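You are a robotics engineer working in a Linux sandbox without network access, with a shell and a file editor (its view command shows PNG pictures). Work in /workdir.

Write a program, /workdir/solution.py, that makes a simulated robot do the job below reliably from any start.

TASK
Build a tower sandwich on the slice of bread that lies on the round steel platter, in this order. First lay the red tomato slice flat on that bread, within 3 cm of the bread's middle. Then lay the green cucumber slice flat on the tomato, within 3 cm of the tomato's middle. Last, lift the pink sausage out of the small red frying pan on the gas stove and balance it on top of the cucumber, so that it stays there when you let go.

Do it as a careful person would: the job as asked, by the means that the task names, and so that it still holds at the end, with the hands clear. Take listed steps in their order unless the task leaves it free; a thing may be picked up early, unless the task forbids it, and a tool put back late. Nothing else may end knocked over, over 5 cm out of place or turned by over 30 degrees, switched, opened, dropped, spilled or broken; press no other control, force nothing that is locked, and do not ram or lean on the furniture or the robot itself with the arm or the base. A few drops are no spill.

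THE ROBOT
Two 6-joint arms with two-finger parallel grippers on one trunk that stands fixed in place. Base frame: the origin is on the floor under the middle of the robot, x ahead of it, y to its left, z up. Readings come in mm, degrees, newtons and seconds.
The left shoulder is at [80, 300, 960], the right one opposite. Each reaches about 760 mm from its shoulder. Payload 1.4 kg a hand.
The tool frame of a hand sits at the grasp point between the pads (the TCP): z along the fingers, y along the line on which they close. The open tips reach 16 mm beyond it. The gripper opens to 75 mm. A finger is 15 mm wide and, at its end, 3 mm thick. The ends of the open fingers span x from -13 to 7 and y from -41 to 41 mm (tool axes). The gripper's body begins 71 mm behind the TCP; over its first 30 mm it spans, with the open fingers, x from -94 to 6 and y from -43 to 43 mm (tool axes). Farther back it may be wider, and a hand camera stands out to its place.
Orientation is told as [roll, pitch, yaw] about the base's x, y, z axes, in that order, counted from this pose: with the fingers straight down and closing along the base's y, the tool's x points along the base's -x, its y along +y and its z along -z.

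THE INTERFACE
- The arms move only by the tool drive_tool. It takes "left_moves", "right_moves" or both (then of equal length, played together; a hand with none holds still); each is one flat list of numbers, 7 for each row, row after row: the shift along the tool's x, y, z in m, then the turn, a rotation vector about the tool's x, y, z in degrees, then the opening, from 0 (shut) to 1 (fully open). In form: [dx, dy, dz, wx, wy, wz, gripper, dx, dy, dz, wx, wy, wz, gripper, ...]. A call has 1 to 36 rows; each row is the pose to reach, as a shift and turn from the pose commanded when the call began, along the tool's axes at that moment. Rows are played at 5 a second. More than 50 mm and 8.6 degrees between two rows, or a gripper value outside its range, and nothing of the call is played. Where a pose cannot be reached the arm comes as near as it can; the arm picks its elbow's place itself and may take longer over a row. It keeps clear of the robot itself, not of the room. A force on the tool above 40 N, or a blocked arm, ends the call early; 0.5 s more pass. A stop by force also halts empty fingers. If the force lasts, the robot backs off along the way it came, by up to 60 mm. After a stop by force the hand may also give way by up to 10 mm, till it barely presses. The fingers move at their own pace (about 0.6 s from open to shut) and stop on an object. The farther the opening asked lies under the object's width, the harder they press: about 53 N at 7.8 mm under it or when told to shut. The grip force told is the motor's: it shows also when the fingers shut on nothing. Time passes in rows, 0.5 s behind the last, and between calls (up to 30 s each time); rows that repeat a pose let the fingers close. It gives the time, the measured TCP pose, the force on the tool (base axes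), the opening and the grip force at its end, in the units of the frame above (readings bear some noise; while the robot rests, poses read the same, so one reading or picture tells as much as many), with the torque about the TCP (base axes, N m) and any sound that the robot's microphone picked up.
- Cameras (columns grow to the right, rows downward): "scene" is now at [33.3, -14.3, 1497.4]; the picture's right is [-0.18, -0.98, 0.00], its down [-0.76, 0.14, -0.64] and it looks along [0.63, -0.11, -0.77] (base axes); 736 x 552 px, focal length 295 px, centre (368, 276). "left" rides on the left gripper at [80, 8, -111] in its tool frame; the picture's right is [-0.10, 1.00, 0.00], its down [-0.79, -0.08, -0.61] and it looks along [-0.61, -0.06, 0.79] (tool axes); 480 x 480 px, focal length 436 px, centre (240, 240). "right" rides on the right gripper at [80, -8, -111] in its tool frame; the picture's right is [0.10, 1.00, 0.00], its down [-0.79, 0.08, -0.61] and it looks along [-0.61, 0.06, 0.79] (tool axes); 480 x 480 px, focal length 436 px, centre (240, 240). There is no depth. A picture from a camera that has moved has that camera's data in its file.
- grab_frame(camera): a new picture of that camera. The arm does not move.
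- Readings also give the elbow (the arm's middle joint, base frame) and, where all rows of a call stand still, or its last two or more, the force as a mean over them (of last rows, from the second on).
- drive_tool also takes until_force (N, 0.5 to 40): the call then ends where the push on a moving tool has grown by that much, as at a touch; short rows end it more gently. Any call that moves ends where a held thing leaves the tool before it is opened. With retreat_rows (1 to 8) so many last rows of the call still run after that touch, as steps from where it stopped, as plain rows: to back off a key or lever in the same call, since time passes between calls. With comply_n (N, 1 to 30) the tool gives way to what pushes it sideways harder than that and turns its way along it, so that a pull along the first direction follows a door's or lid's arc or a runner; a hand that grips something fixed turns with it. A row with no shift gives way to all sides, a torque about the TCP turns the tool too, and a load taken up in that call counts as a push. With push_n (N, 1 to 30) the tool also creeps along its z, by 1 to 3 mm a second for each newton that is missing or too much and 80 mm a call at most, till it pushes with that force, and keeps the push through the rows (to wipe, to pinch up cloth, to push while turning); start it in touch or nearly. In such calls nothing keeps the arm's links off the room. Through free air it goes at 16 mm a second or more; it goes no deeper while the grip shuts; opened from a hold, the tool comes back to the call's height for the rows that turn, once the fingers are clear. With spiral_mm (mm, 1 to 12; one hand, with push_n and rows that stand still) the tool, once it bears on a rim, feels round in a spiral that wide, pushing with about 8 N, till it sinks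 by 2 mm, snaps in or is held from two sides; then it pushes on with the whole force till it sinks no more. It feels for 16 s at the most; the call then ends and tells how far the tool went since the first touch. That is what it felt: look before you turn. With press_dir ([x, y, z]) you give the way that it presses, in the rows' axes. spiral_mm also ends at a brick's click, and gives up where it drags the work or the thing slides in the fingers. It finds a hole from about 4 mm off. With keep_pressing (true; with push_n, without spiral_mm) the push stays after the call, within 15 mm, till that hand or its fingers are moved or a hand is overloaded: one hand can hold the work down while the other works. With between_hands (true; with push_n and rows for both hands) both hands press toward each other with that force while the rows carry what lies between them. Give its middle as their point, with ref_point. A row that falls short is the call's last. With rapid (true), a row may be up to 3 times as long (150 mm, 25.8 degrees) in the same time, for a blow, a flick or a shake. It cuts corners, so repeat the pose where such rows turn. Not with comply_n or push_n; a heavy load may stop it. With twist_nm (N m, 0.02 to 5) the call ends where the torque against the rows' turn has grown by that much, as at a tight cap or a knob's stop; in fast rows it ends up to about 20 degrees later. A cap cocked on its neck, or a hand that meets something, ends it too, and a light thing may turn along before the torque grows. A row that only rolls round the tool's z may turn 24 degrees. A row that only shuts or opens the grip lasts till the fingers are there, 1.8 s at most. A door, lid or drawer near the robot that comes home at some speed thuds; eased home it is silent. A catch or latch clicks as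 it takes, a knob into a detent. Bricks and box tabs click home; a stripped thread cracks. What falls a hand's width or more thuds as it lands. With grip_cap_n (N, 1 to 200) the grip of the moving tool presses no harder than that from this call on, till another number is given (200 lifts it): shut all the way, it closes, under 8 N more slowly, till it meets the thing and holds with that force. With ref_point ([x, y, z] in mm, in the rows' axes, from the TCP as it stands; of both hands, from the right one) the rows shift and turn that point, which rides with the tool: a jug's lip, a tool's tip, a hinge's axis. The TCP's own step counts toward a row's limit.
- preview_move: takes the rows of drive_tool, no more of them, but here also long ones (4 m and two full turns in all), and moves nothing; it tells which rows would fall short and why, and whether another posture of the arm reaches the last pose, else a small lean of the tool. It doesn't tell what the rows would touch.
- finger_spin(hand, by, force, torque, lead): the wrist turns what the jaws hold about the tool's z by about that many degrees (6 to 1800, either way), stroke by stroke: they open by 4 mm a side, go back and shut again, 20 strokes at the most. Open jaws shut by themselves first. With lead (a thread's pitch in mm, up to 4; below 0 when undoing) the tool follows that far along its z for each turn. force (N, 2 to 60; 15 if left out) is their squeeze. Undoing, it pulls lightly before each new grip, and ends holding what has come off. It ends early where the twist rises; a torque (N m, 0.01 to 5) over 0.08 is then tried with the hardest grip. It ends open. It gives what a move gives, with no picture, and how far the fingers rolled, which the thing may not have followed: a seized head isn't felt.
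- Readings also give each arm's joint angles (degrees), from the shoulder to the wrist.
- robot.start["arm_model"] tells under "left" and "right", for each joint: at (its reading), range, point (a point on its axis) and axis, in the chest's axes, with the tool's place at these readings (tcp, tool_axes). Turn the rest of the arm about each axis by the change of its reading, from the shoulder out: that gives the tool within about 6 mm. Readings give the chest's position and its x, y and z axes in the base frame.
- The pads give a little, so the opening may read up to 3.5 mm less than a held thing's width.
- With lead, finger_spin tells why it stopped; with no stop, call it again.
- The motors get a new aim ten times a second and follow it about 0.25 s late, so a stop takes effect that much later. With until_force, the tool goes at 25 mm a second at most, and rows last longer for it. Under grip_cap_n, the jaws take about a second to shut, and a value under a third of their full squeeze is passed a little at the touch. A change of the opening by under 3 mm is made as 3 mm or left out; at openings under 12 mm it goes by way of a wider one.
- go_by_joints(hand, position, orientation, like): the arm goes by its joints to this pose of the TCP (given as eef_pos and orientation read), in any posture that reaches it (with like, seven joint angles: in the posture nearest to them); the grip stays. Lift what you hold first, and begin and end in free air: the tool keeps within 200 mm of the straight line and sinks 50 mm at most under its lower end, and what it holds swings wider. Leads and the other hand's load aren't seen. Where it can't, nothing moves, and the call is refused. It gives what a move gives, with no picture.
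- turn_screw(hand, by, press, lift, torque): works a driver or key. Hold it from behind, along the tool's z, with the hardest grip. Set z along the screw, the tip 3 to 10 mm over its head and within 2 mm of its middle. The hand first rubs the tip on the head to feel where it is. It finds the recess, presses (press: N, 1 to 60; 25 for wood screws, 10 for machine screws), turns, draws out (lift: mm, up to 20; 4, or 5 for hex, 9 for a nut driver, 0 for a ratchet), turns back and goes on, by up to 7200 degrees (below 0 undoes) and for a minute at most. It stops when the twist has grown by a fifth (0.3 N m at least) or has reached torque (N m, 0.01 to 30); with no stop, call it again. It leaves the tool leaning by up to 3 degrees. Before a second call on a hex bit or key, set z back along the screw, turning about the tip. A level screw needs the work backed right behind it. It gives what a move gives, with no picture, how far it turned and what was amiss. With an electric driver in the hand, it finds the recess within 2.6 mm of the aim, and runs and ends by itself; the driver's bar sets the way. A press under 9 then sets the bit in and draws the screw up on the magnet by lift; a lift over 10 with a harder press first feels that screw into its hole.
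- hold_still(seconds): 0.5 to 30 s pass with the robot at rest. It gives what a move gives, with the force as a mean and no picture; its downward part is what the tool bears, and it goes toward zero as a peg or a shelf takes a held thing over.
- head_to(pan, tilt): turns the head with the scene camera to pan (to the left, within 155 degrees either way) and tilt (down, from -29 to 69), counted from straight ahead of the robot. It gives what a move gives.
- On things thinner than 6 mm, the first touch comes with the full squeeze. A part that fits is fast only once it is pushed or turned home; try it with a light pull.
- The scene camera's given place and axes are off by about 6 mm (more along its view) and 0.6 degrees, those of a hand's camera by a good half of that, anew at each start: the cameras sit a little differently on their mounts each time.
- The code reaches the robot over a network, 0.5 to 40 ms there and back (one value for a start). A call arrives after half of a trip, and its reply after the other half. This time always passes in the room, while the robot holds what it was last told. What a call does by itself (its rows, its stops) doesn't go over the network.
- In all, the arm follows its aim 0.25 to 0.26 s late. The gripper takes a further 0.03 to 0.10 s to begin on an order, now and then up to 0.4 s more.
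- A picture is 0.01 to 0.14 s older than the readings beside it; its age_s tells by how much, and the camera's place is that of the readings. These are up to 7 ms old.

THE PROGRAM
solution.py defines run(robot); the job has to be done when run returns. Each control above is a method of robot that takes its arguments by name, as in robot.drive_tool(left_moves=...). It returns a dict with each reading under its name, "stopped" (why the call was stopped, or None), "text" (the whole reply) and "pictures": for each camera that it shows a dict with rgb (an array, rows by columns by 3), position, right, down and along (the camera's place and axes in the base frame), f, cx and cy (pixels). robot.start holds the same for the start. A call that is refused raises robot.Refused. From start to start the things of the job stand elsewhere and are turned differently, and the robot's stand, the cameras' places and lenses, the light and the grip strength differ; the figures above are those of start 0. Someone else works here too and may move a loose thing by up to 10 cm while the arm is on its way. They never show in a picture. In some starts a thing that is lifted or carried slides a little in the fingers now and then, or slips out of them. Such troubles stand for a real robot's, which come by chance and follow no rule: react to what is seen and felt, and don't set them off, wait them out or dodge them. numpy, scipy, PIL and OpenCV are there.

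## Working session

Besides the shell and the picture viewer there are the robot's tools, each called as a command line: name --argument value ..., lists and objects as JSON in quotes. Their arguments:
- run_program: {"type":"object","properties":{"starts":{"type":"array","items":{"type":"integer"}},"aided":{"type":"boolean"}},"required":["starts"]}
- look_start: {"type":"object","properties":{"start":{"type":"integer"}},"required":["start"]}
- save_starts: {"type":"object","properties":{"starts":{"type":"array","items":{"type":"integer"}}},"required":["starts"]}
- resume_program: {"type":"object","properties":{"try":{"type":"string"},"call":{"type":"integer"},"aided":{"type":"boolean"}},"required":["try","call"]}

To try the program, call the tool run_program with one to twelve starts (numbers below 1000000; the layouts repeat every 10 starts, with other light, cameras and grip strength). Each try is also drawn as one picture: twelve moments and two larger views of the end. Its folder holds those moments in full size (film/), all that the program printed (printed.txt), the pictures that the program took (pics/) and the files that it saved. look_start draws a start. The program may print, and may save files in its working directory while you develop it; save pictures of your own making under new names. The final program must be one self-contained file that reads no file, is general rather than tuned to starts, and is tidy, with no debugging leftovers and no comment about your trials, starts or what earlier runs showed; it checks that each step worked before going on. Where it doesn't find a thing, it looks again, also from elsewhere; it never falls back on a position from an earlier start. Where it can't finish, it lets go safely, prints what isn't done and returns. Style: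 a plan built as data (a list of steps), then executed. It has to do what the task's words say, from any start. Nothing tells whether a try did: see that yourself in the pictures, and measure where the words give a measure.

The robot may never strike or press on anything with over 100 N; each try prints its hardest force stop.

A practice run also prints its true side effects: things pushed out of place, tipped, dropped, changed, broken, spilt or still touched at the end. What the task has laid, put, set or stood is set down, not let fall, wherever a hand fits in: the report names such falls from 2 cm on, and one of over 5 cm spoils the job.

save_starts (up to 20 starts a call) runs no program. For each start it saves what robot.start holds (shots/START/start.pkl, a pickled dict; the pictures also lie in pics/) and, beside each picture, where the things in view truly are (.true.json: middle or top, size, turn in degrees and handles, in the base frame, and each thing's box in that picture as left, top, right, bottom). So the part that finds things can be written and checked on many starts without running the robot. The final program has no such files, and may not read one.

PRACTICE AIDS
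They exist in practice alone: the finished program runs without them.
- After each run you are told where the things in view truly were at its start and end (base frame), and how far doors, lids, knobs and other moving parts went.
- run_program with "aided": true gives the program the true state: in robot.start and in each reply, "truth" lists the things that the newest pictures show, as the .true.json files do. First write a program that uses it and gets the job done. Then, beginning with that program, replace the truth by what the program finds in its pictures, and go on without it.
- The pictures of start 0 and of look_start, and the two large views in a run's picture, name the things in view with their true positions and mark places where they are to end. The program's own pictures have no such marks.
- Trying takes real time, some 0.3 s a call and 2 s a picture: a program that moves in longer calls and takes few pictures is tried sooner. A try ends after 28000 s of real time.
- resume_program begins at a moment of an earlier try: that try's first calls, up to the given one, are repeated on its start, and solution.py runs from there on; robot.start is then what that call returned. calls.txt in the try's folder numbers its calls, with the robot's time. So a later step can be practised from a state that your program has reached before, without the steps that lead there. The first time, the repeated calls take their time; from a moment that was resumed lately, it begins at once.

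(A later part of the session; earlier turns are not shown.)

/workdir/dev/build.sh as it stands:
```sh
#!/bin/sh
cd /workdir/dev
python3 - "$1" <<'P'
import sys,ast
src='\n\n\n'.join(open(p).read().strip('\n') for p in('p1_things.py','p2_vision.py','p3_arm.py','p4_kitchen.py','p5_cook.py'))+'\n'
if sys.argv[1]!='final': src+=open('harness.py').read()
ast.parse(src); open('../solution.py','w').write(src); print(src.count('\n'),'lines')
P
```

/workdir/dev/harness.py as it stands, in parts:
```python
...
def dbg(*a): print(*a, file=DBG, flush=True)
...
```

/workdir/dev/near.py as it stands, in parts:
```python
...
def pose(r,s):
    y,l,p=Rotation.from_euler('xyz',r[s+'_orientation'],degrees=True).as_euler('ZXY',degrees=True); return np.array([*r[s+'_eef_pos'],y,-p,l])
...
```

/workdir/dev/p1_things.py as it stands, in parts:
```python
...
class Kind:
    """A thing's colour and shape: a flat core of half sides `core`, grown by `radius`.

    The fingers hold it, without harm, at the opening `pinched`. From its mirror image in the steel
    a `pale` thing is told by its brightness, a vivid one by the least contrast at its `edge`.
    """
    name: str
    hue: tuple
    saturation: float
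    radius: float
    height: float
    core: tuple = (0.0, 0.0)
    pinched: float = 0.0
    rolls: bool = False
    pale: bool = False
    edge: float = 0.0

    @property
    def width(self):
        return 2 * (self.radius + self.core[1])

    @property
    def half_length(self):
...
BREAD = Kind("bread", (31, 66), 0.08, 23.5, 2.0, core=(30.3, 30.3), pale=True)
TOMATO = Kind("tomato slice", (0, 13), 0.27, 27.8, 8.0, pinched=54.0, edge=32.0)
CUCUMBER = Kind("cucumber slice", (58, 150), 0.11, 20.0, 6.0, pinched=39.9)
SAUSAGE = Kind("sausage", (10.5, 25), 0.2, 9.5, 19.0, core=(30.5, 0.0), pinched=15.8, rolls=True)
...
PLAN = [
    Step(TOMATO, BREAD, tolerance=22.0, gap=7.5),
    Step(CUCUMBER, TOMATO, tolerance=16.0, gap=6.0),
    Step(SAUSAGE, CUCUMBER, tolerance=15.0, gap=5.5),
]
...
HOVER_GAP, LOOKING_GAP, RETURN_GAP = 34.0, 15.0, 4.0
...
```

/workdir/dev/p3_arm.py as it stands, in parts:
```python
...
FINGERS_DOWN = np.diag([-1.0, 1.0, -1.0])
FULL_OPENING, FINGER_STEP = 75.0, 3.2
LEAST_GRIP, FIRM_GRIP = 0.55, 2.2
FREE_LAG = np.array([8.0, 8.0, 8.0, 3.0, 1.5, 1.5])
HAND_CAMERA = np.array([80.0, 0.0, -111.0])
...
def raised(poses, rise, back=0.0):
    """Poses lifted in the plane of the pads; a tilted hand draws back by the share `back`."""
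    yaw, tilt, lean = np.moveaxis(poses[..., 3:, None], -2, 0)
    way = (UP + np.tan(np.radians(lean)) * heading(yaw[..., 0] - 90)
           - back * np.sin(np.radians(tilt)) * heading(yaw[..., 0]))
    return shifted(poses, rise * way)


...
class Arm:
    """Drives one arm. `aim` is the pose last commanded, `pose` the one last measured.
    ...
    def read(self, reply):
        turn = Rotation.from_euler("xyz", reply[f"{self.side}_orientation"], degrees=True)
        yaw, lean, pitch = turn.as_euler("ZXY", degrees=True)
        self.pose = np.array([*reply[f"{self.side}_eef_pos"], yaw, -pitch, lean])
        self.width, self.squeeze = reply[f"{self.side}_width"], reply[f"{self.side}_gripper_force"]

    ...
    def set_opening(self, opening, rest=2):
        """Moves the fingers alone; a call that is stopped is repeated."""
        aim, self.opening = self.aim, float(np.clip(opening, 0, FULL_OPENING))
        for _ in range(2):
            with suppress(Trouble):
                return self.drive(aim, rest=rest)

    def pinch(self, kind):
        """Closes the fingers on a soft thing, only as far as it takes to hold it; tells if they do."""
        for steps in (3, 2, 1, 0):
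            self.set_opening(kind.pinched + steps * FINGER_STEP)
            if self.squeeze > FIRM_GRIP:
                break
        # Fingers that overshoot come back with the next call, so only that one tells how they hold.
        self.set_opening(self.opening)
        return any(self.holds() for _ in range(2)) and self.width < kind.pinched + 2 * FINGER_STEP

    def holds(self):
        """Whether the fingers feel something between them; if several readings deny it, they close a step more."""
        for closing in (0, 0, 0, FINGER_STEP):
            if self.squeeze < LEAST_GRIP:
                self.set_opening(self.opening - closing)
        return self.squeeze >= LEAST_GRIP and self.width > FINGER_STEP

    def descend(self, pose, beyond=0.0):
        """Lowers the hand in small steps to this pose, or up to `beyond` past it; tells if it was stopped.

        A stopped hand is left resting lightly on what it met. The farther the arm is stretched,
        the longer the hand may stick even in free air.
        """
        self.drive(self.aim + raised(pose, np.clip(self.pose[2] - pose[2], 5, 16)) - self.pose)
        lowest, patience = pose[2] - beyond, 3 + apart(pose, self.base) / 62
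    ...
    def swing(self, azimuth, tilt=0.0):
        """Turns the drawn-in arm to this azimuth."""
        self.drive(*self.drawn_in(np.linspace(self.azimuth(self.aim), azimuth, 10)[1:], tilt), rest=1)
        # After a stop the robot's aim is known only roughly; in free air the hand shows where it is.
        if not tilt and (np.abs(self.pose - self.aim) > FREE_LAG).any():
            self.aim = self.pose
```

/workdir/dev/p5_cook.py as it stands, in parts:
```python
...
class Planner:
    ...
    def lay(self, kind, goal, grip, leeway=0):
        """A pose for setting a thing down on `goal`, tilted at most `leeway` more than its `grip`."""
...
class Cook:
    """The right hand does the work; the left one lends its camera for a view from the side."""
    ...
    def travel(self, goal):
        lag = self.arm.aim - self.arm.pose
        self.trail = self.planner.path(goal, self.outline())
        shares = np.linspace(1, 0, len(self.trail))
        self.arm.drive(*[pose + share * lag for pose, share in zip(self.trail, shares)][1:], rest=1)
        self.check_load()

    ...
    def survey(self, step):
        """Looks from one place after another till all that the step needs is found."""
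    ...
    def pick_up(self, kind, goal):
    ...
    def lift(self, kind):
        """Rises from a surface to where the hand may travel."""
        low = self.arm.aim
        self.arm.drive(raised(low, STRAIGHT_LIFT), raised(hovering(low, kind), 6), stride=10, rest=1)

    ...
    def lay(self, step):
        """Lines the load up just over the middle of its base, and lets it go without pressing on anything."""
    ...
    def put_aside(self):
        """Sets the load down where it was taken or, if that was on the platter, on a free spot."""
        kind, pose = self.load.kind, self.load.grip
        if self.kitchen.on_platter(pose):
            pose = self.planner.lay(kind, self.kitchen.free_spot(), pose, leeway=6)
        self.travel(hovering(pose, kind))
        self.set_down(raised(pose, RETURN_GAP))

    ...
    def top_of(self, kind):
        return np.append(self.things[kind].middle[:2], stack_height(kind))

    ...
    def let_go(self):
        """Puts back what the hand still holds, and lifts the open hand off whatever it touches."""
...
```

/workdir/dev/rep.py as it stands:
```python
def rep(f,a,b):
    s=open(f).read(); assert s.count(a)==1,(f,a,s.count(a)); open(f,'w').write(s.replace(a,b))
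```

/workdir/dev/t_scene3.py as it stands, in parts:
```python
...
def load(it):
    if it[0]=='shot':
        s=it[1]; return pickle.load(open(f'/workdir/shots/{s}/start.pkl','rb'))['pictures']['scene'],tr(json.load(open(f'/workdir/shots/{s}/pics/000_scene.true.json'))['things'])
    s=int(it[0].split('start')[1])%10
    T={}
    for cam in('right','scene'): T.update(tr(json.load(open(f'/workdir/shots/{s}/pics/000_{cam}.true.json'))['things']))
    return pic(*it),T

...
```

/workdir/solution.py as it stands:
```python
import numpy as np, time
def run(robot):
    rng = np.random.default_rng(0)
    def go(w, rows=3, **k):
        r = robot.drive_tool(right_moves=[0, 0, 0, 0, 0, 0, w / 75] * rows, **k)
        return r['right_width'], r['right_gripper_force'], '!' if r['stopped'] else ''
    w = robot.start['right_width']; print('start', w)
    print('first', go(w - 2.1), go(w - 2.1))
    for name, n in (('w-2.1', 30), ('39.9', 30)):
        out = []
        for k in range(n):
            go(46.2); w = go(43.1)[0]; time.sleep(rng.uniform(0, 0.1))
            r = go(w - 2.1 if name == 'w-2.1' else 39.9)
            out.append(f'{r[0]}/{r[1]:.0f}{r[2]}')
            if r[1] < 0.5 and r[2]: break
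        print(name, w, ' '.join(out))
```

```bash
cd /workdir/dev; cat > exp_close3.py <<'E'


class Done(Exception): pass
def _pinch(arm, kind):
    rng = np.random.default_rng(int(arm.pose[0] * 10)); R = []
    def go(w, rows=2):
        r = arm.robot.drive_tool(right_moves=[0, 0, 0, 0, 0, 0, w / 75] * rows)
        return r['right_width'], r['right_gripper_force'], bool(r['stopped'])
    go(kind.pinched + 10)
    for k in range(45):
        T = kind.pinched + rng.uniform(-0.7 - k / 60, 0.6); d = rng.uniform(2.0, 2.8)
        a = go(T + 6.5)[0]; p = go(T + 3)[0]; r = go(p - d); r2 = go(p - d)
        R.append((T, d, a, p, *r, *r2))
        if r2[1] < 0.4 and r2[0] < kind.pinched: break
    pickle.dump(R, open(f'exp_{kind.name[:3]}.pkl', 'wb'))
    go(kind.pinched + 18); arm.opening = kind.pinched + 18
    raise Done
Arm.pinch = _pinch
def _run(robot):
    cook = Cook(robot); cook.left_arm.swing(cook.PARKED_LEFT)
    cook.survey(PLAN[0])
    for kind in (CUCUMBER, TOMATO):
        try: cook.pick_up(kind, cook.top_of(BREAD))
        except Done: cook.lift(kind)
E
./build.sh; cat exp_close3.py >> ../solution.py
python3 - <<'E'
import pickle,glob,re,numpy as np
for K in ('tom','sau'):
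  out=[]
  for d in sorted(glob.glob('/workdir/runs/06[01]*')+glob.glob('/workdir/runs/04[7-9]*')):
    try: R=pickle.load(open(d+'/log.pkl','rb'))[1:]
    except: continue
    L=open(d+'/debug.txt').read().split('\n'); R={r['n']:r for r in R}
    for i,l in enumerate(L):
        if l.startswith('PINCH '+K):
            j=max(k for k in range(i) if L[k].startswith('DOWN'))
            ns=sorted({int(m[1]) for x in L[j:i] for m in [re.match(r' *#(\d+) ',x)] if m})
            out.append(' '.join(f"{R[n]['right_width']}/{R[n]['right_gripper_force']:.0f}{'!' if R[n]['stopped'] else ''}" for n in ns if R[n]['right_width']<(58 if K=='tom' else 23))); break
  print(K,' | '.join(out))
E
```

```text
1393 lines
tom 57.0/1 53.2/1! 53.2/1 53.2/1 | 57.0/0 54.4/1 53.6/1 | 57.0/0 53.2/0! 53.2/1 53.2/1 | 57.1/0 53.8/1! 53.8/1 53.8/2 | 56.8/0 53.0/1 53.0/2 | 57.0/0 54.3/1 54.3/0 54.3/0 54.3/0 54.3/0 50.9/0 51.3/1 | 57.0/0 53.2/1! 53.2/2 53.2/1 | 57.1/0 52.4/2 52.4/2 | 57.0/0 54.0/2 54.0/1 | 57.1/1 53.3/1! 53.3/2 53.3/2 | 57.2/1 53.5/2! 53.5/2 53.5/2 | 57.2/0 53.3/1! 53.6/2 53.6/1 | 57.0/0 53.7/1 53.7/1 | 57.0/1 54.0/1 54.0/1 | 57.0/0 53.3/2! 53.3/1 53.3/1 | 57.6/2 54.4/0 53.8/1 | 56.9/0 54.2/1 54.2/1 | 57.1/0 53.3/1! 53.3/2 53.3/1 | 57.0/1 54.0/1! 54.2/1 54.2/1 | 57.0/0 53.3/1! 53.3/1 53.3/2 | 57.4/1 52.4/2 52.4/2 | 56.9/0 54.0/0! 54.0/0 54.0/0 54.0/1
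sau 22.0/0 18.2/1 15.7/2 15.7/2 | 21.8/0 18.9/0 16.3/1 16.3/0 16.3/1 | 22.0/0 18.1/1 15.6/2 15.6/2 | 19.7/1 14.4/3 14.4/3 | 21.8/0 18.0/1 15.6/2 15.6/1 | 22.0/0 19.0/1 17.1/1 14.4/1 | 21.9/0 19.1/0 15.4/3 15.4/2 | 22.1/0 17.3/1 14.6/2 14.6/2 | 22.0/0 19.2/1 15.2/1 15.2/1 | 22.0/0 19.4/0 14.0/3 14.0/3 | 21.8/0 17.9/0 15.6/2 15.6/2 | 22.0/0 19.1/1 14.6/3 14.6/2 | 22.0/0 17.2/1 14.6/2 14.6/3 | 22.0/0 19.1/1 14.6/3 14.6/3 | 22.0/0 17.4/2 14.6/3 14.6/2 | 19.1/0 14.8/3 14.8/3
```

run_program --starts '[616,622,623,628]' --aided true

```text
start 616: the program ran to its end; ended at 361 s after 356 calls; force stops 0; side effects: none; picture: runs/066_start616/film.png
truly, at the start (base frame, mm): slice of tomato middle [381.0, -441.0, 804.0], turned -97.0 degrees; slice of bread middle [418.0, 23.0, 824.0]; slice of cucumber middle [370.0, -170.0, 817.0], turned 180.0 degrees; sausage middle [688.0, -298.0, 903.0]; steel platter middle [418.0, 25.0, 825.0], turned 180.0 degrees; chopping board middle [413.0, -38.0, 807.0], turned 180.0 degrees; drip tray middle [579.0, 96.0, 915.0], turned 180.0 degrees; right press dial middle [561.0, -65.0, 864.0], turned to 0.0 degrees (shut 0.0, open 240.0); left press dial middle [561.0, 200.0, 864.0], turned to 0.0 degrees (shut 0.0, open 240.0); red frying pan middle [601.0, -270.0, 920.0], turned 174.0 degrees; stove knob middle [554.0, -525.0, 846.0], turned to 0.0 degrees (shut 0.0, open 150.0); drink jug middle [402.0, -630.0, 883.0], turned 180.0 degrees; slice of bread middle [668.0, 163.0, 1004.0]; gas stove middle [701.0, -379.0, 844.0], turned 180.0 degrees
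truly, at the end (base frame, mm): slice of tomato middle [385.0, -441.0, 804.0], turned -102.0 degrees; slice of bread middle [418.0, 23.0, 824.0]; slice of cucumber middle [370.0, -171.0, 817.0], turned 180.0 degrees; sausage middle [688.0, -298.0, 903.0]; cartridge lever middle [555.0, -457.0, 828.0], slid to 30.0 (shut 0.0, open 30.0); drink jug middle [402.0, -630.0, 883.0], turned 180.0 degrees; stove knob middle [554.0, -525.0, 846.0], turned to 0.0 degrees (shut 0.0, open 150.0); red frying pan middle [601.0, -270.0, 920.0], turned 174.0 degrees; gas stove middle [701.0, -379.0, 844.0], turned 180.0 degrees; cartridge cover middle [700.0, -521.0, 883.0], turned to -0.0 degrees (shut 0.0, open 92.0); milk pan middle [535.0, -710.0, 1077.0], turned -176.0 degrees; chopping board middle [413.0, -38.0, 807.0], turned 180.0 degrees; right press dial middle [561.0, -65.0, 864.0], turned to 0.0 degrees (shut 0.0, open 240.0)
truly, parts that move: right press dial turns from 0 (shut) to 240 (open) degrees: 0 at the start, 0 to 0 on the way, 0 at the end; left press dial turns from 0 (shut) to 240 (open) degrees: 0 at the start, 0 to 0 on the way, 0 at the end; stove knob turns from 0 (shut) to 150 (open) degrees: 0 at the start, 0 to 0 on the way, 0 at the end; cartridge lever slides from 0 (shut) to 30 (open) mm: 30 at the start, 30 to 30 on the way, 30 at the end; griddle dial turns from 0 (shut) to 240 (open) degrees: 0 at the start, 0 to 0 on the way, 0 at the end; cartridge cover turns from 0 (shut) to 92 (open) degrees: -0 at the start, -0 to -0 on the way, -0 at the end

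start 622: the program ran to its end; ended at 414 s after 410 calls; force stops 0; side effects: none; picture: runs/066_start622/film.png
truly, at the start (base frame, mm): slice of tomato middle [363.0, -488.0, 804.0], turned 42.0 degrees; slice of bread middle [368.0, -27.0, 824.0]; slice of cucumber middle [320.0, -220.0, 817.0], turned 180.0 degrees; sausage middle [638.0, -348.0, 903.0]; jug lid middle [352.0, -680.0, 980.0], turned 180.0 degrees; drink jug middle [352.0, -680.0, 883.0], turned 180.0 degrees; left press dial middle [511.0, 150.0, 864.0], turned to 0.0 degrees (shut 0.0, open 240.0); drip tray middle [529.0, 46.0, 915.0], turned 180.0 degrees; stove knob middle [504.0, -575.0, 846.0], turned to 0.0 degrees (shut 0.0, open 150.0); cartridge lever middle [505.0, -507.0, 828.0], slid to 30.0 (shut 0.0, open 30.0); slice of bread middle [618.0, 113.0, 1004.0]; slice of bread middle [619.0, 114.0, 991.0]; slice of bread middle [619.0, 113.0, 979.0]; slice of bread middle [619.0, 113.0, 966.0]; steel platter middle [368.0, -25.0, 825.0], turned 180.0 degrees; griddle dial middle [453.0, -795.0, 925.0], turned to 0.0 degrees (shut 0.0, open 240.0)
truly, at the end (base frame, mm): slice of tomato middle [363.0, -486.0, 804.0], turned 38.0 degrees; slice of bread middle [368.0, -27.0, 824.0]; slice of cucumber middle [318.0, -221.0, 817.0], turned -177.0 degrees; sausage middle [638.0, -348.0, 903.0]; cartridge lever middle [505.0, -507.0, 828.0], slid to 30.0 (shut 0.0, open 30.0); stove knob middle [504.0, -575.0, 846.0], turned to 0.0 degrees (shut 0.0, open 150.0); drink jug middle [352.0, -680.0, 883.0], turned 180.0 degrees; jug lid middle [352.0, -680.0, 980.0], turned 180.0 degrees; red frying pan middle [551.0, -320.0, 920.0], turned 174.0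 degrees; gas stove middle [651.0, -429.0, 844.0], turned 180.0 degrees; cartridge cover middle [650.0, -571.0, 883.0], turned to -0.0 degrees (shut 0.0, open 92.0); steel dish middle [357.0, -855.0, 825.0], turned -160.0 degrees; milk pan middle [485.0, -760.0, 1077.0], turned -176.0 degrees; chopping board middle [363.0, -88.0, 807.0], turned 180.0 degrees; right press dial middle [511.0, -115.0, 864.0], turned to 0.0 degrees (shut 0.0, open 240.0); right counter drawer middle [404.0, 647.0, 676.0], slid to 0.0 (shut 0.0, open 380.0)
truly, parts that move: left press dial turns from 0 (shut) to 240 (open) degrees: 0 at the start, 0 to 0 on the way, 0 at the end; stove knob turns from 0 (shut) to 150 (open) degrees: 0 at the start, 0 to 0 on the way, 0 at the end; cartridge lever slides from 0 (shut) to 30 (open) mm: 30 at the start, 30 to 30 on the way, 30 at the end; griddle dial turns from 0 (shut) to 240 (open) degrees: 0 at the start, 0 to 0 on the way, 0 at the end; right counter drawer slides from 0 (shut) to 380 (open) mm: 0 at the start, 0 to 0 on the way, 0 at the end; right press dial turns from 0 (shut) to 240 (open) degrees: 0 at the start, 0 to 0 on the way, 0 at the end; cartridge cover turns from 0 (shut) to 92 (open) degrees: -0 at the start, -0 to -0 on the way, -0 at the end

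start 623: the program ran to its end; ended at 413 s after 397 calls; force stops 0; side effects: cucumber broken; picture: runs/066_start623/film.png
truly, at the start (base frame, mm): slice of tomato middle [360.0, -377.0, 804.0], turned 162.0 degrees; slice of bread middle [368.0, -27.0, 824.0]; slice of cucumber middle [320.0, -220.0, 817.0], turned 180.0 degrees; sausage middle [638.0, -348.0, 903.0]; steel platter middle [368.0, -25.0, 825.0], turned 180.0 degrees; chopping board middle [363.0, -88.0, 807.0], turned 180.0 degrees; right press dial middle [511.0, -115.0, 864.0], turned to 0.0 degrees (shut 0.0, open 240.0); drip tray middle [529.0, 46.0, 915.0], turned 180.0 degrees; left press dial middle [511.0, 150.0, 864.0], turned to 0.0 degrees (shut 0.0, open 240.0); red frying pan middle [551.0, -320.0, 920.0], turned 174.0 degrees; cartridge lever middle [505.0, -507.0, 828.0], slid to 30.0 (shut 0.0, open 30.0); gas stove middle [651.0, -429.0, 844.0], turned 180.0 degrees; stove knob middle [504.0, -575.0, 846.0], turned to 0.0 degrees (shut 0.0, open 150.0); right press lid middle [720.0, -78.0, 1058.0], turned to 20.5 degrees (shut 0.0, open 42.0)
truly, at the end (base frame, mm): slice of tomato middle [359.0, -377.0, 804.0], turned 163.0 degrees; slice of bread middle [368.0, -27.0, 824.0]; slice of cucumber middle [320.0, -220.0, 817.0], turned -180.0 degrees; sausage middle [638.0, -348.0, 903.0]; cartridge lever middle [505.0, -507.0, 828.0], slid to 30.0 (shut 0.0, open 30.0); red frying pan middle [551.0, -320.0, 920.0], turned 174.0 degrees; chopping board middle [363.0, -88.0, 807.0], turned 180.0 degrees; gas stove middle [651.0, -429.0, 844.0], turned 180.0 degrees; right press dial middle [511.0, -115.0, 864.0], turned to 0.0 degrees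 (shut 0.0, open 240.0); jug lid middle [352.0, -680.0, 980.0], turned 180.0 degrees; steel platter middle [368.0, -25.0, 825.0], turned 180.0 degrees; cartridge cover middle [650.0, -571.0, 883.0], turned to -0.0 degrees (shut 0.0, open 92.0); right counter drawer middle [404.0, 647.0, 676.0], slid to 0.0 (shut 0.0, open 380.0)
truly, parts that move: right press dial turns from 0 (shut) to 240 (open) degrees: 0 at the start, 0 to 0 on the way, 0 at the end; left press dial turns from 0 (shut) to 240 (open) degrees: 0 at the start, 0 to 0 on the way, 0 at the end; cartridge lever slides from 0 (shut) to 30 (open) mm: 30 at the start, 30 to 30 on the way, 30 at the end; stove knob turns from 0 (shut) to 150 (open) degrees: 0 at the start, 0 to 0 on the way, 0 at the end; right press lid turns from 0 (shut) to 42 (open) degrees: 20.5 at the start, 20.5 to 20.5 on the way, 20.5 at the end; right counter drawer slides from 0 (shut) to 380 (open) mm: 0 at the start, 0 to 0 on the way, 0 at the end; cartridge cover turns from 0 (shut) to 92 (open) degrees: -0 at the start, -0 to -0 on the way, -0 at the end; griddle dial turns from 0 (shut) to 240 (open) degrees: 0 at the start, 0 to 0 on the way, 0 at the end

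start 628: the program ran to its end; ended at 324 s after 311 calls; force stops 0; side effects: none; picture: runs/066_start628/film.png
truly, at the start (base frame, mm): slice of tomato middle [224.0, -364.0, 804.0], turned 73.0 degrees; slice of bread middle [318.0, 23.0, 824.0]; slice of cucumber middle [270.0, -170.0, 817.0], turned 180.0 degrees; sausage middle [588.0, -298.0, 903.0]; steel platter middle [318.0, 25.0, 825.0], turned 180.0 degrees; chopping board middle [313.0, -38.0, 807.0], turned 180.0 degrees; drip tray middle [479.0, 96.0, 915.0], turned 180.0 degrees; right press dial middle [461.0, -65.0, 864.0], turned to 0.0 degrees (shut 0.0, open 240.0); left press dial middle [461.0, 200.0, 864.0], turned to 0.0 degrees (shut 0.0, open 240.0); red frying pan middle [501.0, -270.0, 920.0], turned 174.0 degrees; slice of bread middle [568.0, 163.0, 1004.0]; cartridge lever middle [455.0, -457.0, 828.0], slid to 30.0 (shut 0.0, open 30.0); gas stove middle [601.0, -379.0, 844.0], turned 180.0 degrees; right press lid middle [670.0, -28.0, 1058.0], turned to 20.5 degrees (shut 0.0, open 42.0); stove knob middle [454.0, -525.0, 846.0], turned to 0.0 degrees (shut 0.0, open 150.0); left press lid middle [667.0, 216.0, 1051.0], turned to 17.5 degrees (shut 0.0, open 42.0)
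truly, at the end (base frame, mm): slice of tomato middle [221.0, -366.0, 804.0], turned 79.0 degrees; slice of bread middle [318.0, 24.0, 824.0]; slice of cucumber middle [273.0, -171.0, 817.0], turned -180.0 degrees; sausage middle [588.0, -298.0, 903.0]; cartridge lever middle [455.0, -457.0, 828.0], slid to 30.0 (shut 0.0, open 30.0); drink jug middle [302.0, -630.0, 883.0], turned 180.0 degrees; jug lid middle [302.0, -630.0, 980.0], turned 180.0 degrees; chopping board middle [313.0, -38.0, 807.0], turned 180.0 degrees; red frying pan middle [501.0, -270.0, 920.0], turned 174.0 degrees; gas stove middle [601.0, -379.0, 844.0], turned 180.0 degrees; right press dial middle [461.0, -65.0, 864.0], turned to 0.0 degrees (shut 0.0, open 240.0); steel platter middle [318.0, 25.0, 825.0], turned 180.0 degrees; cartridge cover middle [600.0, -521.0, 883.0], turned to -0.0 degrees (shut 0.0, open 92.0); griddle dial middle [403.0, -745.0, 925.0], turned to 0.0 degrees (shut 0.0, open 240.0); slice of bread middle [512.0, 587.0, 810.0]
truly, parts that move: right press dial turns from 0 (shut) to 240 (open) degrees: 0 at the start, 0 to 0 on the way, 0 at the end; left press dial turns from 0 (shut) to 240 (open) degrees: 0 at the start, 0 to 0 on the way, 0 at the end; cartridge lever slides from 0 (shut) to 30 (open) mm: 30 at the start, 30 to 30 on the way, 30 at the end; right press lid turns from 0 (shut) to 42 (open) degrees: 20.5 at the start, 20.5 to 20.5 on the way, 20.5 at the end; stove knob turns from 0 (shut) to 150 (open) degrees: 0 at the start, 0 to 0 on the way, 0 at the end; left press lid turns from 0 (shut) to 42 (open) degrees: 17.5 at the start, 17.5 to 17.5 on the way, 17.5 at the end; right counter drawer slides from 0 (shut) to 380 (open) mm: 0 at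 the start, 0 to 0 on the way, 0 at the end; griddle dial turns from 0 (shut) to 240 (open) degrees: 0 at the start, 0 to 0 on the way, 0 at the end
```

```bash
cd /workdir; cat > dev/exp_plot.py <<'E'
import pickle,numpy as np,sys,glob
from PIL import Image,ImageDraw
D0=sorted(glob.glob(f'/workdir/runs/{sys.argv[1]}*'))
W,H=700,300
im=Image.new('RGB',(2*W,len(D0)*H),'white'); D=ImageDraw.Draw(im)
for i,d in enumerate(D0):
    for j,(k,c) in enumerate((('cuc',40),('tom',54))):
        try: R=np.array(pickle.load(open(f'{d}/exp_{k}.pkl','rb')),float)
        except: continue
        T,dl,a,p,w,f,s,w2,f2,s2=R.T
        ox,oy=j*W+W/2,i*H+H-30
        for x in range(-2,3): D.line([ox+x*140,oy-260,ox+x*140,oy],fill=(220,220,220)); D.text((ox+x*140,oy+5),str(c+x),fill='black')
        for y in range(0,11,2): D.line([ox-340,oy-y*25,ox+340,oy-y*25],fill=(220,220,220)); D.text((ox-345,oy-y*25),str(y),fill='black')
        D.text((ox-300,oy-265),f'{d[-8:]} {k} n={len(R)}  x: p-3, y: force; red = stopped; size = d',fill='black')
        for n in range(len(R)):
            x=ox+(p[n]-3-c)*140+(dl[n]-2.4)*25; y=oy-(f[n]+f2[n])/2*25; r=2+(dl[n]-2)*4
            D.ellipse([x-r,y-r,x+r,y+r],outline='red' if s[n] or s2[n] else 'blue')
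        if k=='cuc': print(d[-8:],'p-T-3',np.round(np.percentile(p-T-3,[0,10,50,90,100]),1), 'last',np.round(R[-1],1).tolist(),'\n   high:',[np.round(R[n,[1,3,4,5,6]],1).tolist() for n in np.flatnonzero(f>5.3)])
im.save('/workdir/view/a.png')
E
python3 dev/exp_plot.py 066
```

```text
start616 p-T-3 [-0.4 -0.3  0.   0.5  0.6] last [39.0, 2.8, 45.1, 42.1, 39.2, 6.1, 1.0, 39.2, 6.2, 0.0] 
   high: [[2.7, 41.6, 38.9, 6.5, 1.0], [2.8, 42.1, 39.2, 6.1, 1.0]]
start622 p-T-3 [-0.5 -0.4 -0.   0.4  0.5] last [39.6, 2.6, 46.4, 42.5, 40.0, 3.1, 0.0, 40.0, 2.7, 0.0] 
   high: [[2.5, 41.6, 38.9, 7.1, 1.0], [2.8, 41.6, 38.9, 7.9, 1.0]]
start623 p-T-3 [-0.5 -0.4  0.1  0.4  0.5] last [39.2, 2.3, 45.8, 41.9, 39.8, 0.0, 0.0, 39.8, 0.0, 0.0] 
   high: [[2.7, 41.8, 38.9, 7.7, 1.0], [2.4, 42.0, 39.0, 6.5, 0.0], [2.7, 42.0, 39.1, 6.4, 1.0], [2.5, 41.5, 38.8, 7.7, 0.0], [2.4, 41.9, 39.0, 6.9, 0.0], [2.1, 41.5, 38.8, 7.6, 0.0], [2.6, 41.9, 39.0, 6.8, 1.0], [2.7, 42.0, 39.1, 6.3, 1.0]]
start628 p-T-3 [-0.5 -0.4  0.   0.4  0.6] last [38.9, 2.3, 45.1, 42.3, 39.9, 2.6, 0.0, 39.9, 3.3, 0.0] 
   high: [[2.6, 42.0, 39.2, 5.9, 1.0], [2.7, 42.3, 39.2, 6.0, 0.0], [2.8, 42.0, 38.8, 7.3, 1.0], [2.7, 41.6, 38.1, 8.9, 1.0], [2.5, 41.6, 38.1, 8.7, 0.0]]
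```

View /workdir/view/a.png

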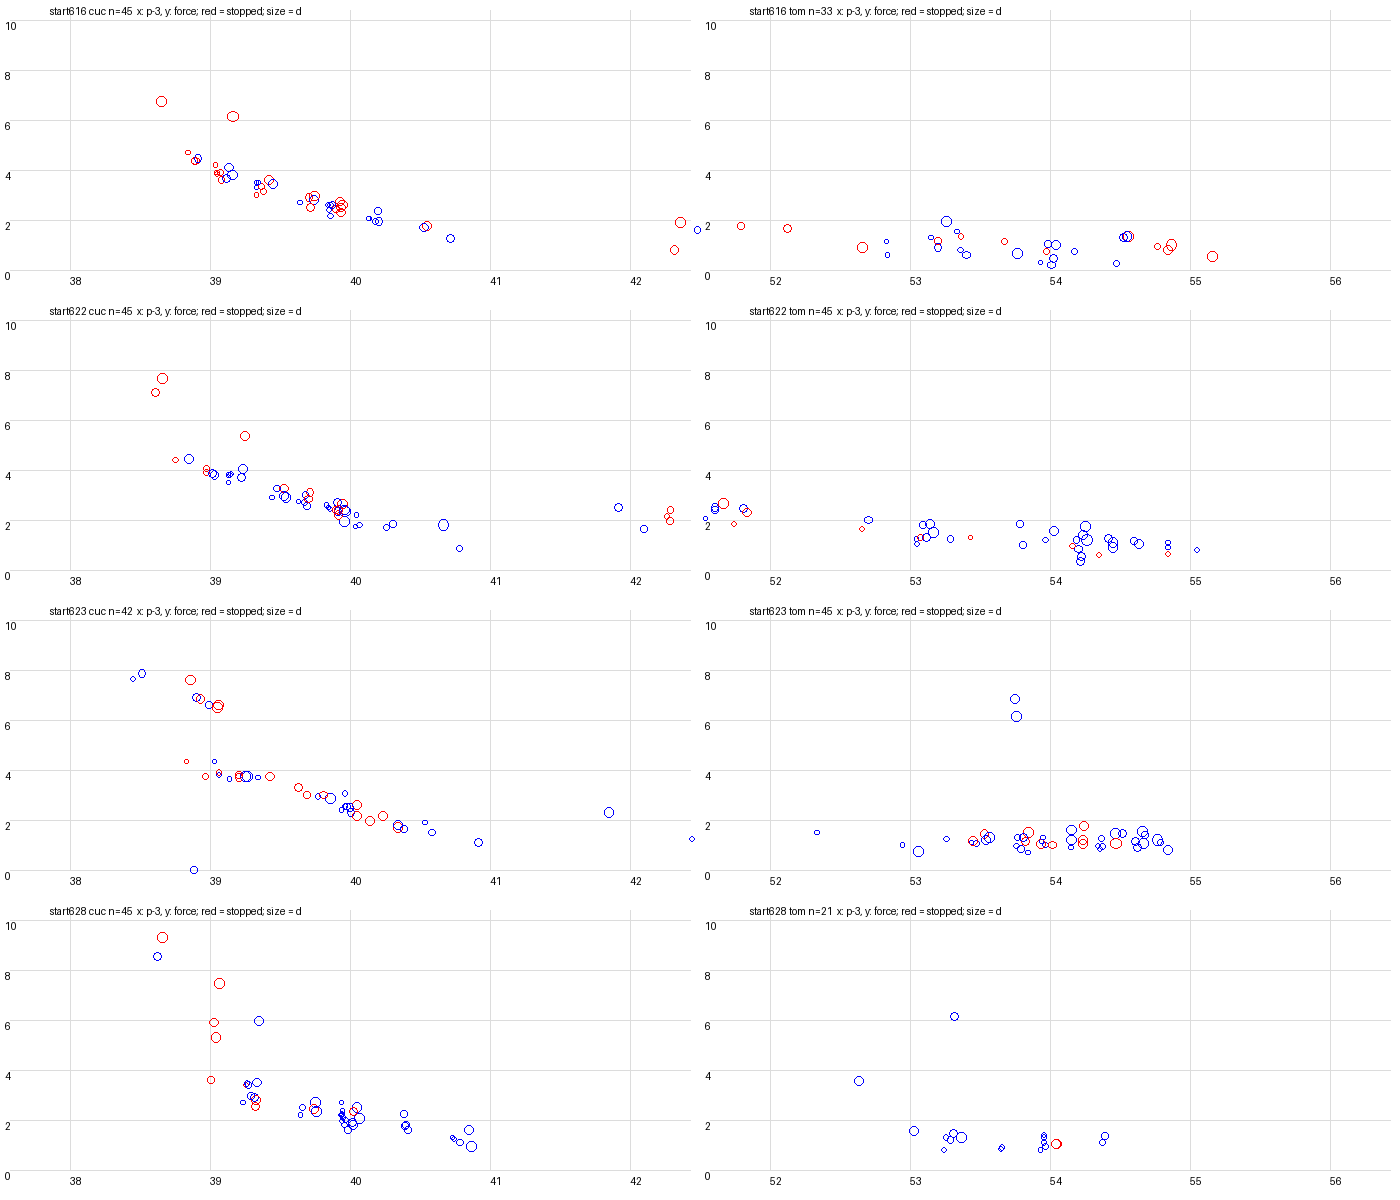

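```bash
cd /workdir/dev; python3 - <<'E'
from rep import rep
rep('p1_things.py','''    The fingers hold it, without harm, at the opening `pinched`. From its mirror image in the steel
    a `pale` thing is told by its brightness, a vivid one by the least contrast at its `edge`.
''','''    The fingers hold it, without harm, at the opening `pinched`; a `crisp` thing breaks just under that.
    From its mirror image in the steel a `pale` thing is told by its brightness, a vivid one by the
    least contrast at its `edge`.
''')
rep('p1_things.py','''    rolls: bool = False
''','''    crisp: bool = False
    rolls: bool = False
''')
rep('p1_things.py','pinched=39.9)','pinched=39.9, crisp=True)')
rep('p3_arm.py','''FULL_OPENING, FINGER_STEP = 75.0, 3.2
LEAST_GRIP, FIRM_GRIP = 0.55, 2.2
''','''FULL_OPENING, FINGER_STEP, SHORT_STEP = 75.0, 3.2, 2.15
LEAST_GRIP, SURE_GRIP, FIRM_GRIP = 0.55, 1.5, 2.2
''')
rep('p3_arm.py','''        """Closes the fingers on a soft thing, only as far as it takes to hold it; tells if they do."""
        for steps in (3, 2, 1, 0):
            self.set_opening(kind.pinched + steps * FINGER_STEP)
            if self.squeeze > FIRM_GRIP:
                break
        # Fingers that overshoot come back with the next call, so only that one tells how they hold.
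        self.set_opening(self.opening)
        return any(self.holds() for _ in range(2)) and self.width < kind.pinched + 2 * FINGER_STEP
''','''        """Closes the fingers on a soft thing, only as far as it takes to hold it; tells if they do.

        A crisp thing is taken afresh, a hair tighter each time, till the fingers are sure of it.
        """
        for tighter in np.arange(0, 3, 0.5) if kind.crisp else [0]:
            self.close_to(kind.pinched - tighter, gently=kind.crisp)
            if self.squeeze > SURE_GRIP:
                break
        return any(self.holds() for _ in range(2)) and self.width < kind.pinched + 2 * FINGER_STEP

    def close_to(self, opening, gently):
        """Closes the fingers step by step to this opening, unless they meet something firm before.

        Asked for less than a thing's width, they press on after the touch. To end `gently`, the last
        step is asked too short: the gripper makes it a whole one, and leaves it at that.
        """
        for steps in (3, 2, 1, 0):
            self.set_opening(self.width - SHORT_STEP if gently and not steps else opening + steps * FINGER_STEP)
            if self.squeeze > FIRM_GRIP:
                break
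        # Fingers that overshoot come back with the next call, so only that one tells how they hold.
        self.set_opening(self.opening)
''')
E
cat > exp_pick.py <<'E'


def _run(robot):
    cook = Cook(robot); cook.left_arm.swing(cook.PARKED_LEFT)
    cook.survey(PLAN[0]); goal = cook.top_of(BREAD)
    for k in range(8):
        try:
            if CUCUMBER not in cook.things: cook.survey(PLAN[1])
            cook.pick_up(CUCUMBER, goal)
            cook.travel(raised(cook.planner.lay(CUCUMBER, goal, cook.load.grip, leeway=6), HOVER_GAP, back=0.3))
            dbg('CARRIED', cook.arm.width, cook.arm.squeeze)
            cook.put_aside()
        except (Trouble, robot.Refused) as e:
            print(k, e); cook.let_go()
E
cat > pin7.py <<'E'
import pickle,glob,re,sys
for d in sorted(glob.glob(f'/workdir/runs/{sys.argv[1]}*')):
    R={r['n']:r for r in pickle.load(open(d+'/log.pkl','rb'))[1:]}
    L=open(d+'/debug.txt').read().split('\n'); out=[]
    for i,l in enumerate(L):
        if l.startswith('PINCH cuc'):
            j=max(k for k in range(i) if L[k].startswith('DOWN'))
            ns=[int(m[1]) for x in L[j:i] for m in [re.match(r' *#(\d+) ',x)] if m]
            ns=range(ns[0],ns[-1]+1); n=ns[-1]; car=[]
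            while n+1 in R and R[n+1].get('right_width',0)<43:
                n+=1
                if 'right_width' in R[n]: car.append(R[n])
            s=lambda r:f"{r['right_width']}/{r['right_gripper_force']:.1f}{'!' if r['stopped'] else ''}"
            out.append(' '.join(s(R[n]) for n in ns if R[n]['right_width']<45)+(f" > min {min(r['right_gripper_force'] for r in car):.1f} w {min(r['right_width'] for r in car)} stops {sum(bool(r['stopped']) for r in car)}" if car else ''))
    print(d[-12:],*out,sep='\n   ' if len(out)>1 else '  ')
E
./build.sh; cat exp_pick.py >> ../solution.py
```

```text
1409 lines
```

run_program --starts '[632,633,638,635,631]' --aided true

```text
start 632: the program ran to its end; ended at 385 s after 315 calls; force stops 0; side effects: none; picture: runs/067_start632/film.png
truly, at the start (base frame, mm): slice of tomato middle [363.0, -488.0, 804.0], turned 42.0 degrees; slice of bread middle [368.0, -27.0, 824.0]; slice of cucumber middle [320.0, -220.0, 817.0], turned 180.0 degrees; sausage middle [638.0, -348.0, 903.0]; chopping board middle [363.0, -88.0, 807.0], turned 180.0 degrees; right press dial middle [511.0, -115.0, 864.0], turned to 0.0 degrees (shut 0.0, open 240.0); left press dial middle [511.0, 150.0, 864.0], turned to 0.0 degrees (shut 0.0, open 240.0); red frying pan middle [551.0, -320.0, 920.0], turned 174.0 degrees; steel platter middle [368.0, -25.0, 825.0], turned 180.0 degrees; drip tray middle [529.0, 46.0, 915.0], turned 180.0 degrees; slice of bread middle [618.0, 113.0, 1004.0]; slice of bread middle [619.0, 114.0, 991.0]; slice of bread middle [619.0, 113.0, 979.0]; slice of bread middle [619.0, 113.0, 966.0]; stove knob middle [504.0, -575.0, 846.0], turned to 0.0 degrees (shut 0.0, open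 150.0); gas stove middle [651.0, -429.0, 844.0], turned 180.0 degrees
truly, at the end (base frame, mm): slice of tomato middle [363.0, -488.0, 804.0], turned 42.0 degrees; slice of bread middle [369.0, -27.0, 824.0]; slice of cucumber middle [313.0, -219.0, 817.0], turned -178.0 degrees; sausage middle [638.0, -348.0, 903.0]; chopping board middle [363.0, -88.0, 807.0], turned -180.0 degrees; steel platter middle [368.0, -25.0, 825.0], turned -180.0 degrees; right press dial middle [511.0, -115.0, 864.0], turned to 0.0 degrees (shut 0.0, open 240.0); red frying pan middle [551.0, -320.0, 920.0], turned 174.0 degrees; drip tray middle [529.0, 46.0, 915.0], turned 180.0 degrees; gas stove middle [651.0, -429.0, 844.0], turned 180.0 degrees; left press dial middle [511.0, 150.0, 864.0], turned to 0.0 degrees (shut 0.0, open 240.0); right counter drawer middle [404.0, 647.0, 676.0], slid to 0.0 (shut 0.0, open 380.0)
truly, parts that move: right press dial turns from 0 (shut) to 240 (open) degrees: 0 at the start, 0 to 0 on the way, 0 at the end; left press dial turns from 0 (shut) to 240 (open) degrees: 0 at the start, 0 to 0 on the way, 0 at the end; stove knob turns from 0 (shut) to 150 (open) degrees: 0 at the start, 0 to 0 on the way, 0 at the end; right counter drawer slides from 0 (shut) to 380 (open) mm: 0 at the start, 0 to 0 on the way, 0 at the end; right press lid turns from 0 (shut) to 42 (open) degrees: 20.5 at the start, 20.5 to 20.5 on the way, 20.5 at the end; cartridge cover turns from 0 (shut) to 92 (open) degrees: -0 at the start, -0 to -0 on the way, -0 at the end; cartridge lever slides from 0 (shut) to 30 (open) mm: 30 at the start, 30 to 30 on the way, 30 at the end; left press lid turns from 0 (shut) to 42 (open) degrees: 17.5 at the start, 17.5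 to 17.5 on the way, 17.5 at the end

start 633: the program ran to its end; ended at 387 s after 307 calls; force stops 0; side effects: none; picture: runs/067_start633/film.png
truly, at the start (base frame, mm): slice of tomato middle [360.0, -377.0, 804.0], turned 162.0 degrees; slice of bread middle [368.0, -27.0, 824.0]; slice of cucumber middle [320.0, -220.0, 817.0], turned 180.0 degrees; sausage middle [638.0, -348.0, 903.0]; chopping board middle [363.0, -88.0, 807.0], turned 180.0 degrees; right press dial middle [511.0, -115.0, 864.0], turned to 0.0 degrees (shut 0.0, open 240.0); steel platter middle [368.0, -25.0, 825.0], turned 180.0 degrees; left press dial middle [511.0, 150.0, 864.0], turned to 0.0 degrees (shut 0.0, open 240.0); red frying pan middle [551.0, -320.0, 920.0], turned 174.0 degrees; drip tray middle [529.0, 46.0, 915.0], turned 180.0 degrees; slice of bread middle [618.0, 113.0, 1004.0]; slice of bread middle [619.0, 114.0, 991.0]; slice of bread middle [619.0, 113.0, 979.0]; slice of bread middle [619.0, 113.0, 966.0]; cartridge lever middle [505.0, -507.0, 828.0], slid to 30.0 (shut 0.0, open 30.0); gas stove middle [651.0, -429.0, 844.0], turned 180.0 degrees
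truly, at the end (base frame, mm): slice of tomato middle [360.0, -377.0, 804.0], turned 162.0 degrees; slice of bread middle [369.0, -27.0, 824.0]; slice of cucumber middle [328.0, -223.0, 817.0], turned -180.0 degrees; sausage middle [638.0, -348.0, 903.0]; chopping board middle [363.0, -88.0, 807.0], turned -180.0 degrees; steel platter middle [368.0, -25.0, 825.0], turned -180.0 degrees; right press dial middle [511.0, -115.0, 864.0], turned to 0.0 degrees (shut 0.0, open 240.0); red frying pan middle [551.0, -320.0, 920.0], turned 174.0 degrees; drip tray middle [529.0, 46.0, 915.0], turned 180.0 degrees; gas stove middle [651.0, -429.0, 844.0], turned 180.0 degrees; left press dial middle [511.0, 150.0, 864.0], turned to 0.0 degrees (shut 0.0, open 240.0); right counter drawer middle [404.0, 647.0, 676.0], slid to 0.0 (shut 0.0, open 380.0)
truly, parts that move: right press dial turns from 0 (shut) to 240 (open) degrees: 0 at the start, 0 to 0 on the way, 0 at the end; left press dial turns from 0 (shut) to 240 (open) degrees: 0 at the start, 0 to 0 on the way, 0 at the end; cartridge lever slides from 0 (shut) to 30 (open) mm: 30 at the start, 30 to 30 on the way, 30 at the end; stove knob turns from 0 (shut) to 150 (open) degrees: 0 at the start, 0 to 0 on the way, 0 at the end; right press lid turns from 0 (shut) to 42 (open) degrees: 20.5 at the start, 20.5 to 20.5 on the way, 20.5 at the end; right counter drawer slides from 0 (shut) to 380 (open) mm: 0 at the start, 0 to 0 on the way, 0 at the end; left press lid turns from 0 (shut) to 42 (open) degrees: 17.5 at the start, 17.5 to 17.5 on the way, 17.5 at the end

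start 638: the program ran to its end; ended at 380 s after 315 calls; force stops 0; side effects: none; picture: runs/067_start638/film.png
truly, at the start (base frame, mm): slice of tomato middle [224.0, -364.0, 804.0], turned 73.0 degrees; slice of bread middle [318.0, 23.0, 824.0]; slice of cucumber middle [270.0, -170.0, 817.0], turned 180.0 degrees; sausage middle [588.0, -298.0, 903.0]; steel platter middle [318.0, 25.0, 825.0], turned 180.0 degrees; chopping board middle [313.0, -38.0, 807.0], turned 180.0 degrees; drip tray middle [479.0, 96.0, 915.0], turned 180.0 degrees; right press dial middle [461.0, -65.0, 864.0], turned to 0.0 degrees (shut 0.0, open 240.0); red frying pan middle [501.0, -270.0, 920.0], turned 174.0 degrees; left press dial middle [461.0, 200.0, 864.0], turned to 0.0 degrees (shut 0.0, open 240.0); cartridge lever middle [455.0, -457.0, 828.0], slid to 30.0 (shut 0.0, open 30.0); gas stove middle [601.0, -379.0, 844.0], turned 180.0 degrees; stove knob middle [454.0, -525.0, 846.0], turned to 0.0 degrees (shut 0.0, open 150.0); right press lid middle [670.0, -28.0, 1058.0], turned to 20.5 degrees (shut 0.0, open 42.0); drink jug middle [302.0, -630.0, 883.0], turned 180.0 degrees; cartridge cover middle [600.0, -521.0, 883.0], turned to -0.0 degrees (shut 0.0, open 92.0)
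truly, at the end (base frame, mm): slice of tomato middle [224.0, -364.0, 804.0], turned 73.0 degrees; slice of bread middle [319.0, 24.0, 824.0]; slice of cucumber middle [278.0, -178.0, 817.0], turned 179.0 degrees; sausage middle [588.0, -298.0, 903.0]; chopping board middle [313.0, -38.0, 807.0], turned -180.0 degrees; steel platter middle [318.0, 25.0, 825.0], turned -180.0 degrees; right press dial middle [461.0, -65.0, 864.0], turned to 0.0 degrees (shut 0.0, open 240.0); red frying pan middle [501.0, -270.0, 920.0], turned 174.0 degrees; drip tray middle [479.0, 96.0, 915.0], turned 180.0 degrees; gas stove middle [601.0, -379.0, 844.0], turned 180.0 degrees; left press dial middle [461.0, 200.0, 864.0], turned to 0.0 degrees (shut 0.0, open 240.0); slice of bread middle [512.0, 587.0, 810.0]; right counter drawer middle [354.0, 697.0, 676.0], slid to 0.0 (shut 0.0, open 380.0)
truly, parts that move: right press dial turns from 0 (shut) to 240 (open) degrees: 0 at the start, 0 to 0 on the way, 0 at the end; left press dial turns from 0 (shut) to 240 (open) degrees: 0 at the start, 0 to 0 on the way, 0 at the end; cartridge lever slides from 0 (shut) to 30 (open) mm: 30 at the start, 30 to 30 on the way, 30 at the end; stove knob turns from 0 (shut) to 150 (open) degrees: 0 at the start, 0 to 0 on the way, 0 at the end; right press lid turns from 0 (shut) to 42 (open) degrees: 20.5 at the start, 20.5 to 20.5 on the way, 20.5 at the end; cartridge cover turns from 0 (shut) to 92 (open) degrees: -0 at the start, -0 to -0 on the way, -0 at the end; right counter drawer slides from 0 (shut) to 380 (open) mm: 0 at the start, 0 to 0 on the way, 0 at the end; griddle dial turns from 0 (shut) to 240 (open) degrees: 0 at the start, 0 to 0 on the way, 0 at the end

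start 635: the program ran to its end; ended at 376 s after 300 calls; force stops 0; side effects: none; picture: runs/067_start635/film.png
truly, at the start (base frame, mm): slice of tomato middle [412.0, -505.0, 804.0], turned -79.0 degrees; slice of bread middle [468.0, -27.0, 824.0]; slice of cucumber middle [420.0, -220.0, 817.0], turned 180.0 degrees; sausage middle [738.0, -348.0, 903.0]; steel platter middle [468.0, -25.0, 825.0], turned 180.0 degrees; chopping board middle [463.0, -88.0, 807.0], turned 180.0 degrees; right press dial middle [611.0, -115.0, 864.0], turned to 0.0 degrees (shut 0.0, open 240.0); drip tray middle [629.0, 46.0, 915.0], turned 180.0 degrees; left press dial middle [611.0, 150.0, 864.0], turned to 0.0 degrees (shut 0.0, open 240.0); red frying pan middle [651.0, -320.0, 920.0], turned 174.0 degrees; cartridge lever middle [605.0, -507.0, 828.0], slid to 30.0 (shut 0.0, open 30.0)
truly, at the end (base frame, mm): slice of bread middle [468.0, -26.0, 824.0]; slice of cucumber middle [453.0, -223.0, 817.0], turned -179.0 degrees; chopping board middle [463.0, -88.0, 807.0], turned 180.0 degrees; right press dial middle [611.0, -115.0, 864.0], turned to 0.0 degrees (shut 0.0, open 240.0); steel platter middle [468.0, -25.0, 825.0], turned 180.0 degrees; red frying pan middle [651.0, -320.0, 920.0], turned 174.0 degrees; drip tray middle [629.0, 46.0, 915.0], turned 180.0 degrees; gas stove middle [751.0, -429.0, 844.0], turned 180.0 degrees; left press dial middle [611.0, 150.0, 864.0], turned to 0.0 degrees (shut 0.0, open 240.0); right press lid middle [820.0, -78.0, 1058.0], turned to 20.5 degrees (shut 0.0, open 42.0); slice of bread middle [719.0, 113.0, 966.0]; slice of bread middle [719.0, 113.0, 979.0]
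truly, parts that move: right press dial turns from 0 (shut) to 240 (open) degrees: 0 at the start, 0 to 0 on the way, 0 at the end; left press dial turns from 0 (shut) to 240 (open) degrees: 0 at the start, 0 to 0 on the way, 0 at the end; cartridge lever slides from 0 (shut) to 30 (open) mm: 30 at the start, 30 to 30 on the way, 30 at the end; stove knob turns from 0 (shut) to 150 (open) degrees: 0 at the start, 0 to 0 on the way, 0 at the end; right press lid turns from 0 (shut) to 42 (open) degrees: 20.5 at the start, 20.5 to 20.5 on the way, 20.5 at the end

start 631: the program ran to its end; ended at 360 s after 313 calls; force stops 0; side effects: none; picture: runs/067_start631/film.png
truly, at the start (base frame, mm): slice of tomato middle [452.0, -552.0, 804.0], turned 112.0 degrees; slice of bread middle [468.0, -27.0, 824.0]; slice of cucumber middle [420.0, -220.0, 817.0], turned 180.0 degrees; sausage middle [738.0, -348.0, 903.0]; chopping board middle [463.0, -88.0, 807.0], turned 180.0 degrees; steel platter middle [468.0, -25.0, 825.0], turned 180.0 degrees; right press dial middle [611.0, -115.0, 864.0], turned to 0.0 degrees (shut 0.0, open 240.0); left press dial middle [611.0, 150.0, 864.0], turned to 0.0 degrees (shut 0.0, open 240.0); drip tray middle [629.0, 46.0, 915.0], turned 180.0 degrees; red frying pan middle [651.0, -320.0, 920.0], turned 174.0 degrees
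truly, at the end (base frame, mm): slice of bread middle [469.0, -26.0, 824.0]; slice of cucumber middle [437.0, -228.0, 817.0], turned 178.0 degrees; sausage middle [738.0, -348.0, 903.0]; chopping board middle [463.0, -88.0, 807.0], turned -180.0 degrees; steel platter middle [468.0, -25.0, 825.0], turned 180.0 degrees; right press dial middle [611.0, -115.0, 864.0], turned to 0.0 degrees (shut 0.0, open 240.0); red frying pan middle [651.0, -320.0, 920.0], turned 174.0 degrees; drip tray middle [629.0, 46.0, 915.0], turned 180.0 degrees; gas stove middle [751.0, -429.0, 844.0], turned 180.0 degrees; left press dial middle [611.0, 150.0, 864.0], turned to 0.0 degrees (shut 0.0, open 240.0)
truly, parts that move: right press dial turns from 0 (shut) to 240 (open) degrees: 0 at the start, 0 to 0 on the way, 0 at the end; left press dial turns from 0 (shut) to 240 (open) degrees: 0 at the start, 0 to 0 on the way, 0 at the end; cartridge lever slides from 0 (shut) to 30 (open) mm: 30 at the start, 30 to 30 on the way, 30 at the end; stove knob turns from 0 (shut) to 150 (open) degrees: 0 at the start, 0 to 0 on the way, 0 at the end; right press lid turns from 0 (shut) to 42 (open) degrees: 20.5 at the start, 20.5 to 20.5 on the way, 20.5 at the end; left press lid turns from 0 (shut) to 42 (open) degrees: 17.5 at the start, 17.5 to 17.5 on the way, 17.5 at the end
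```

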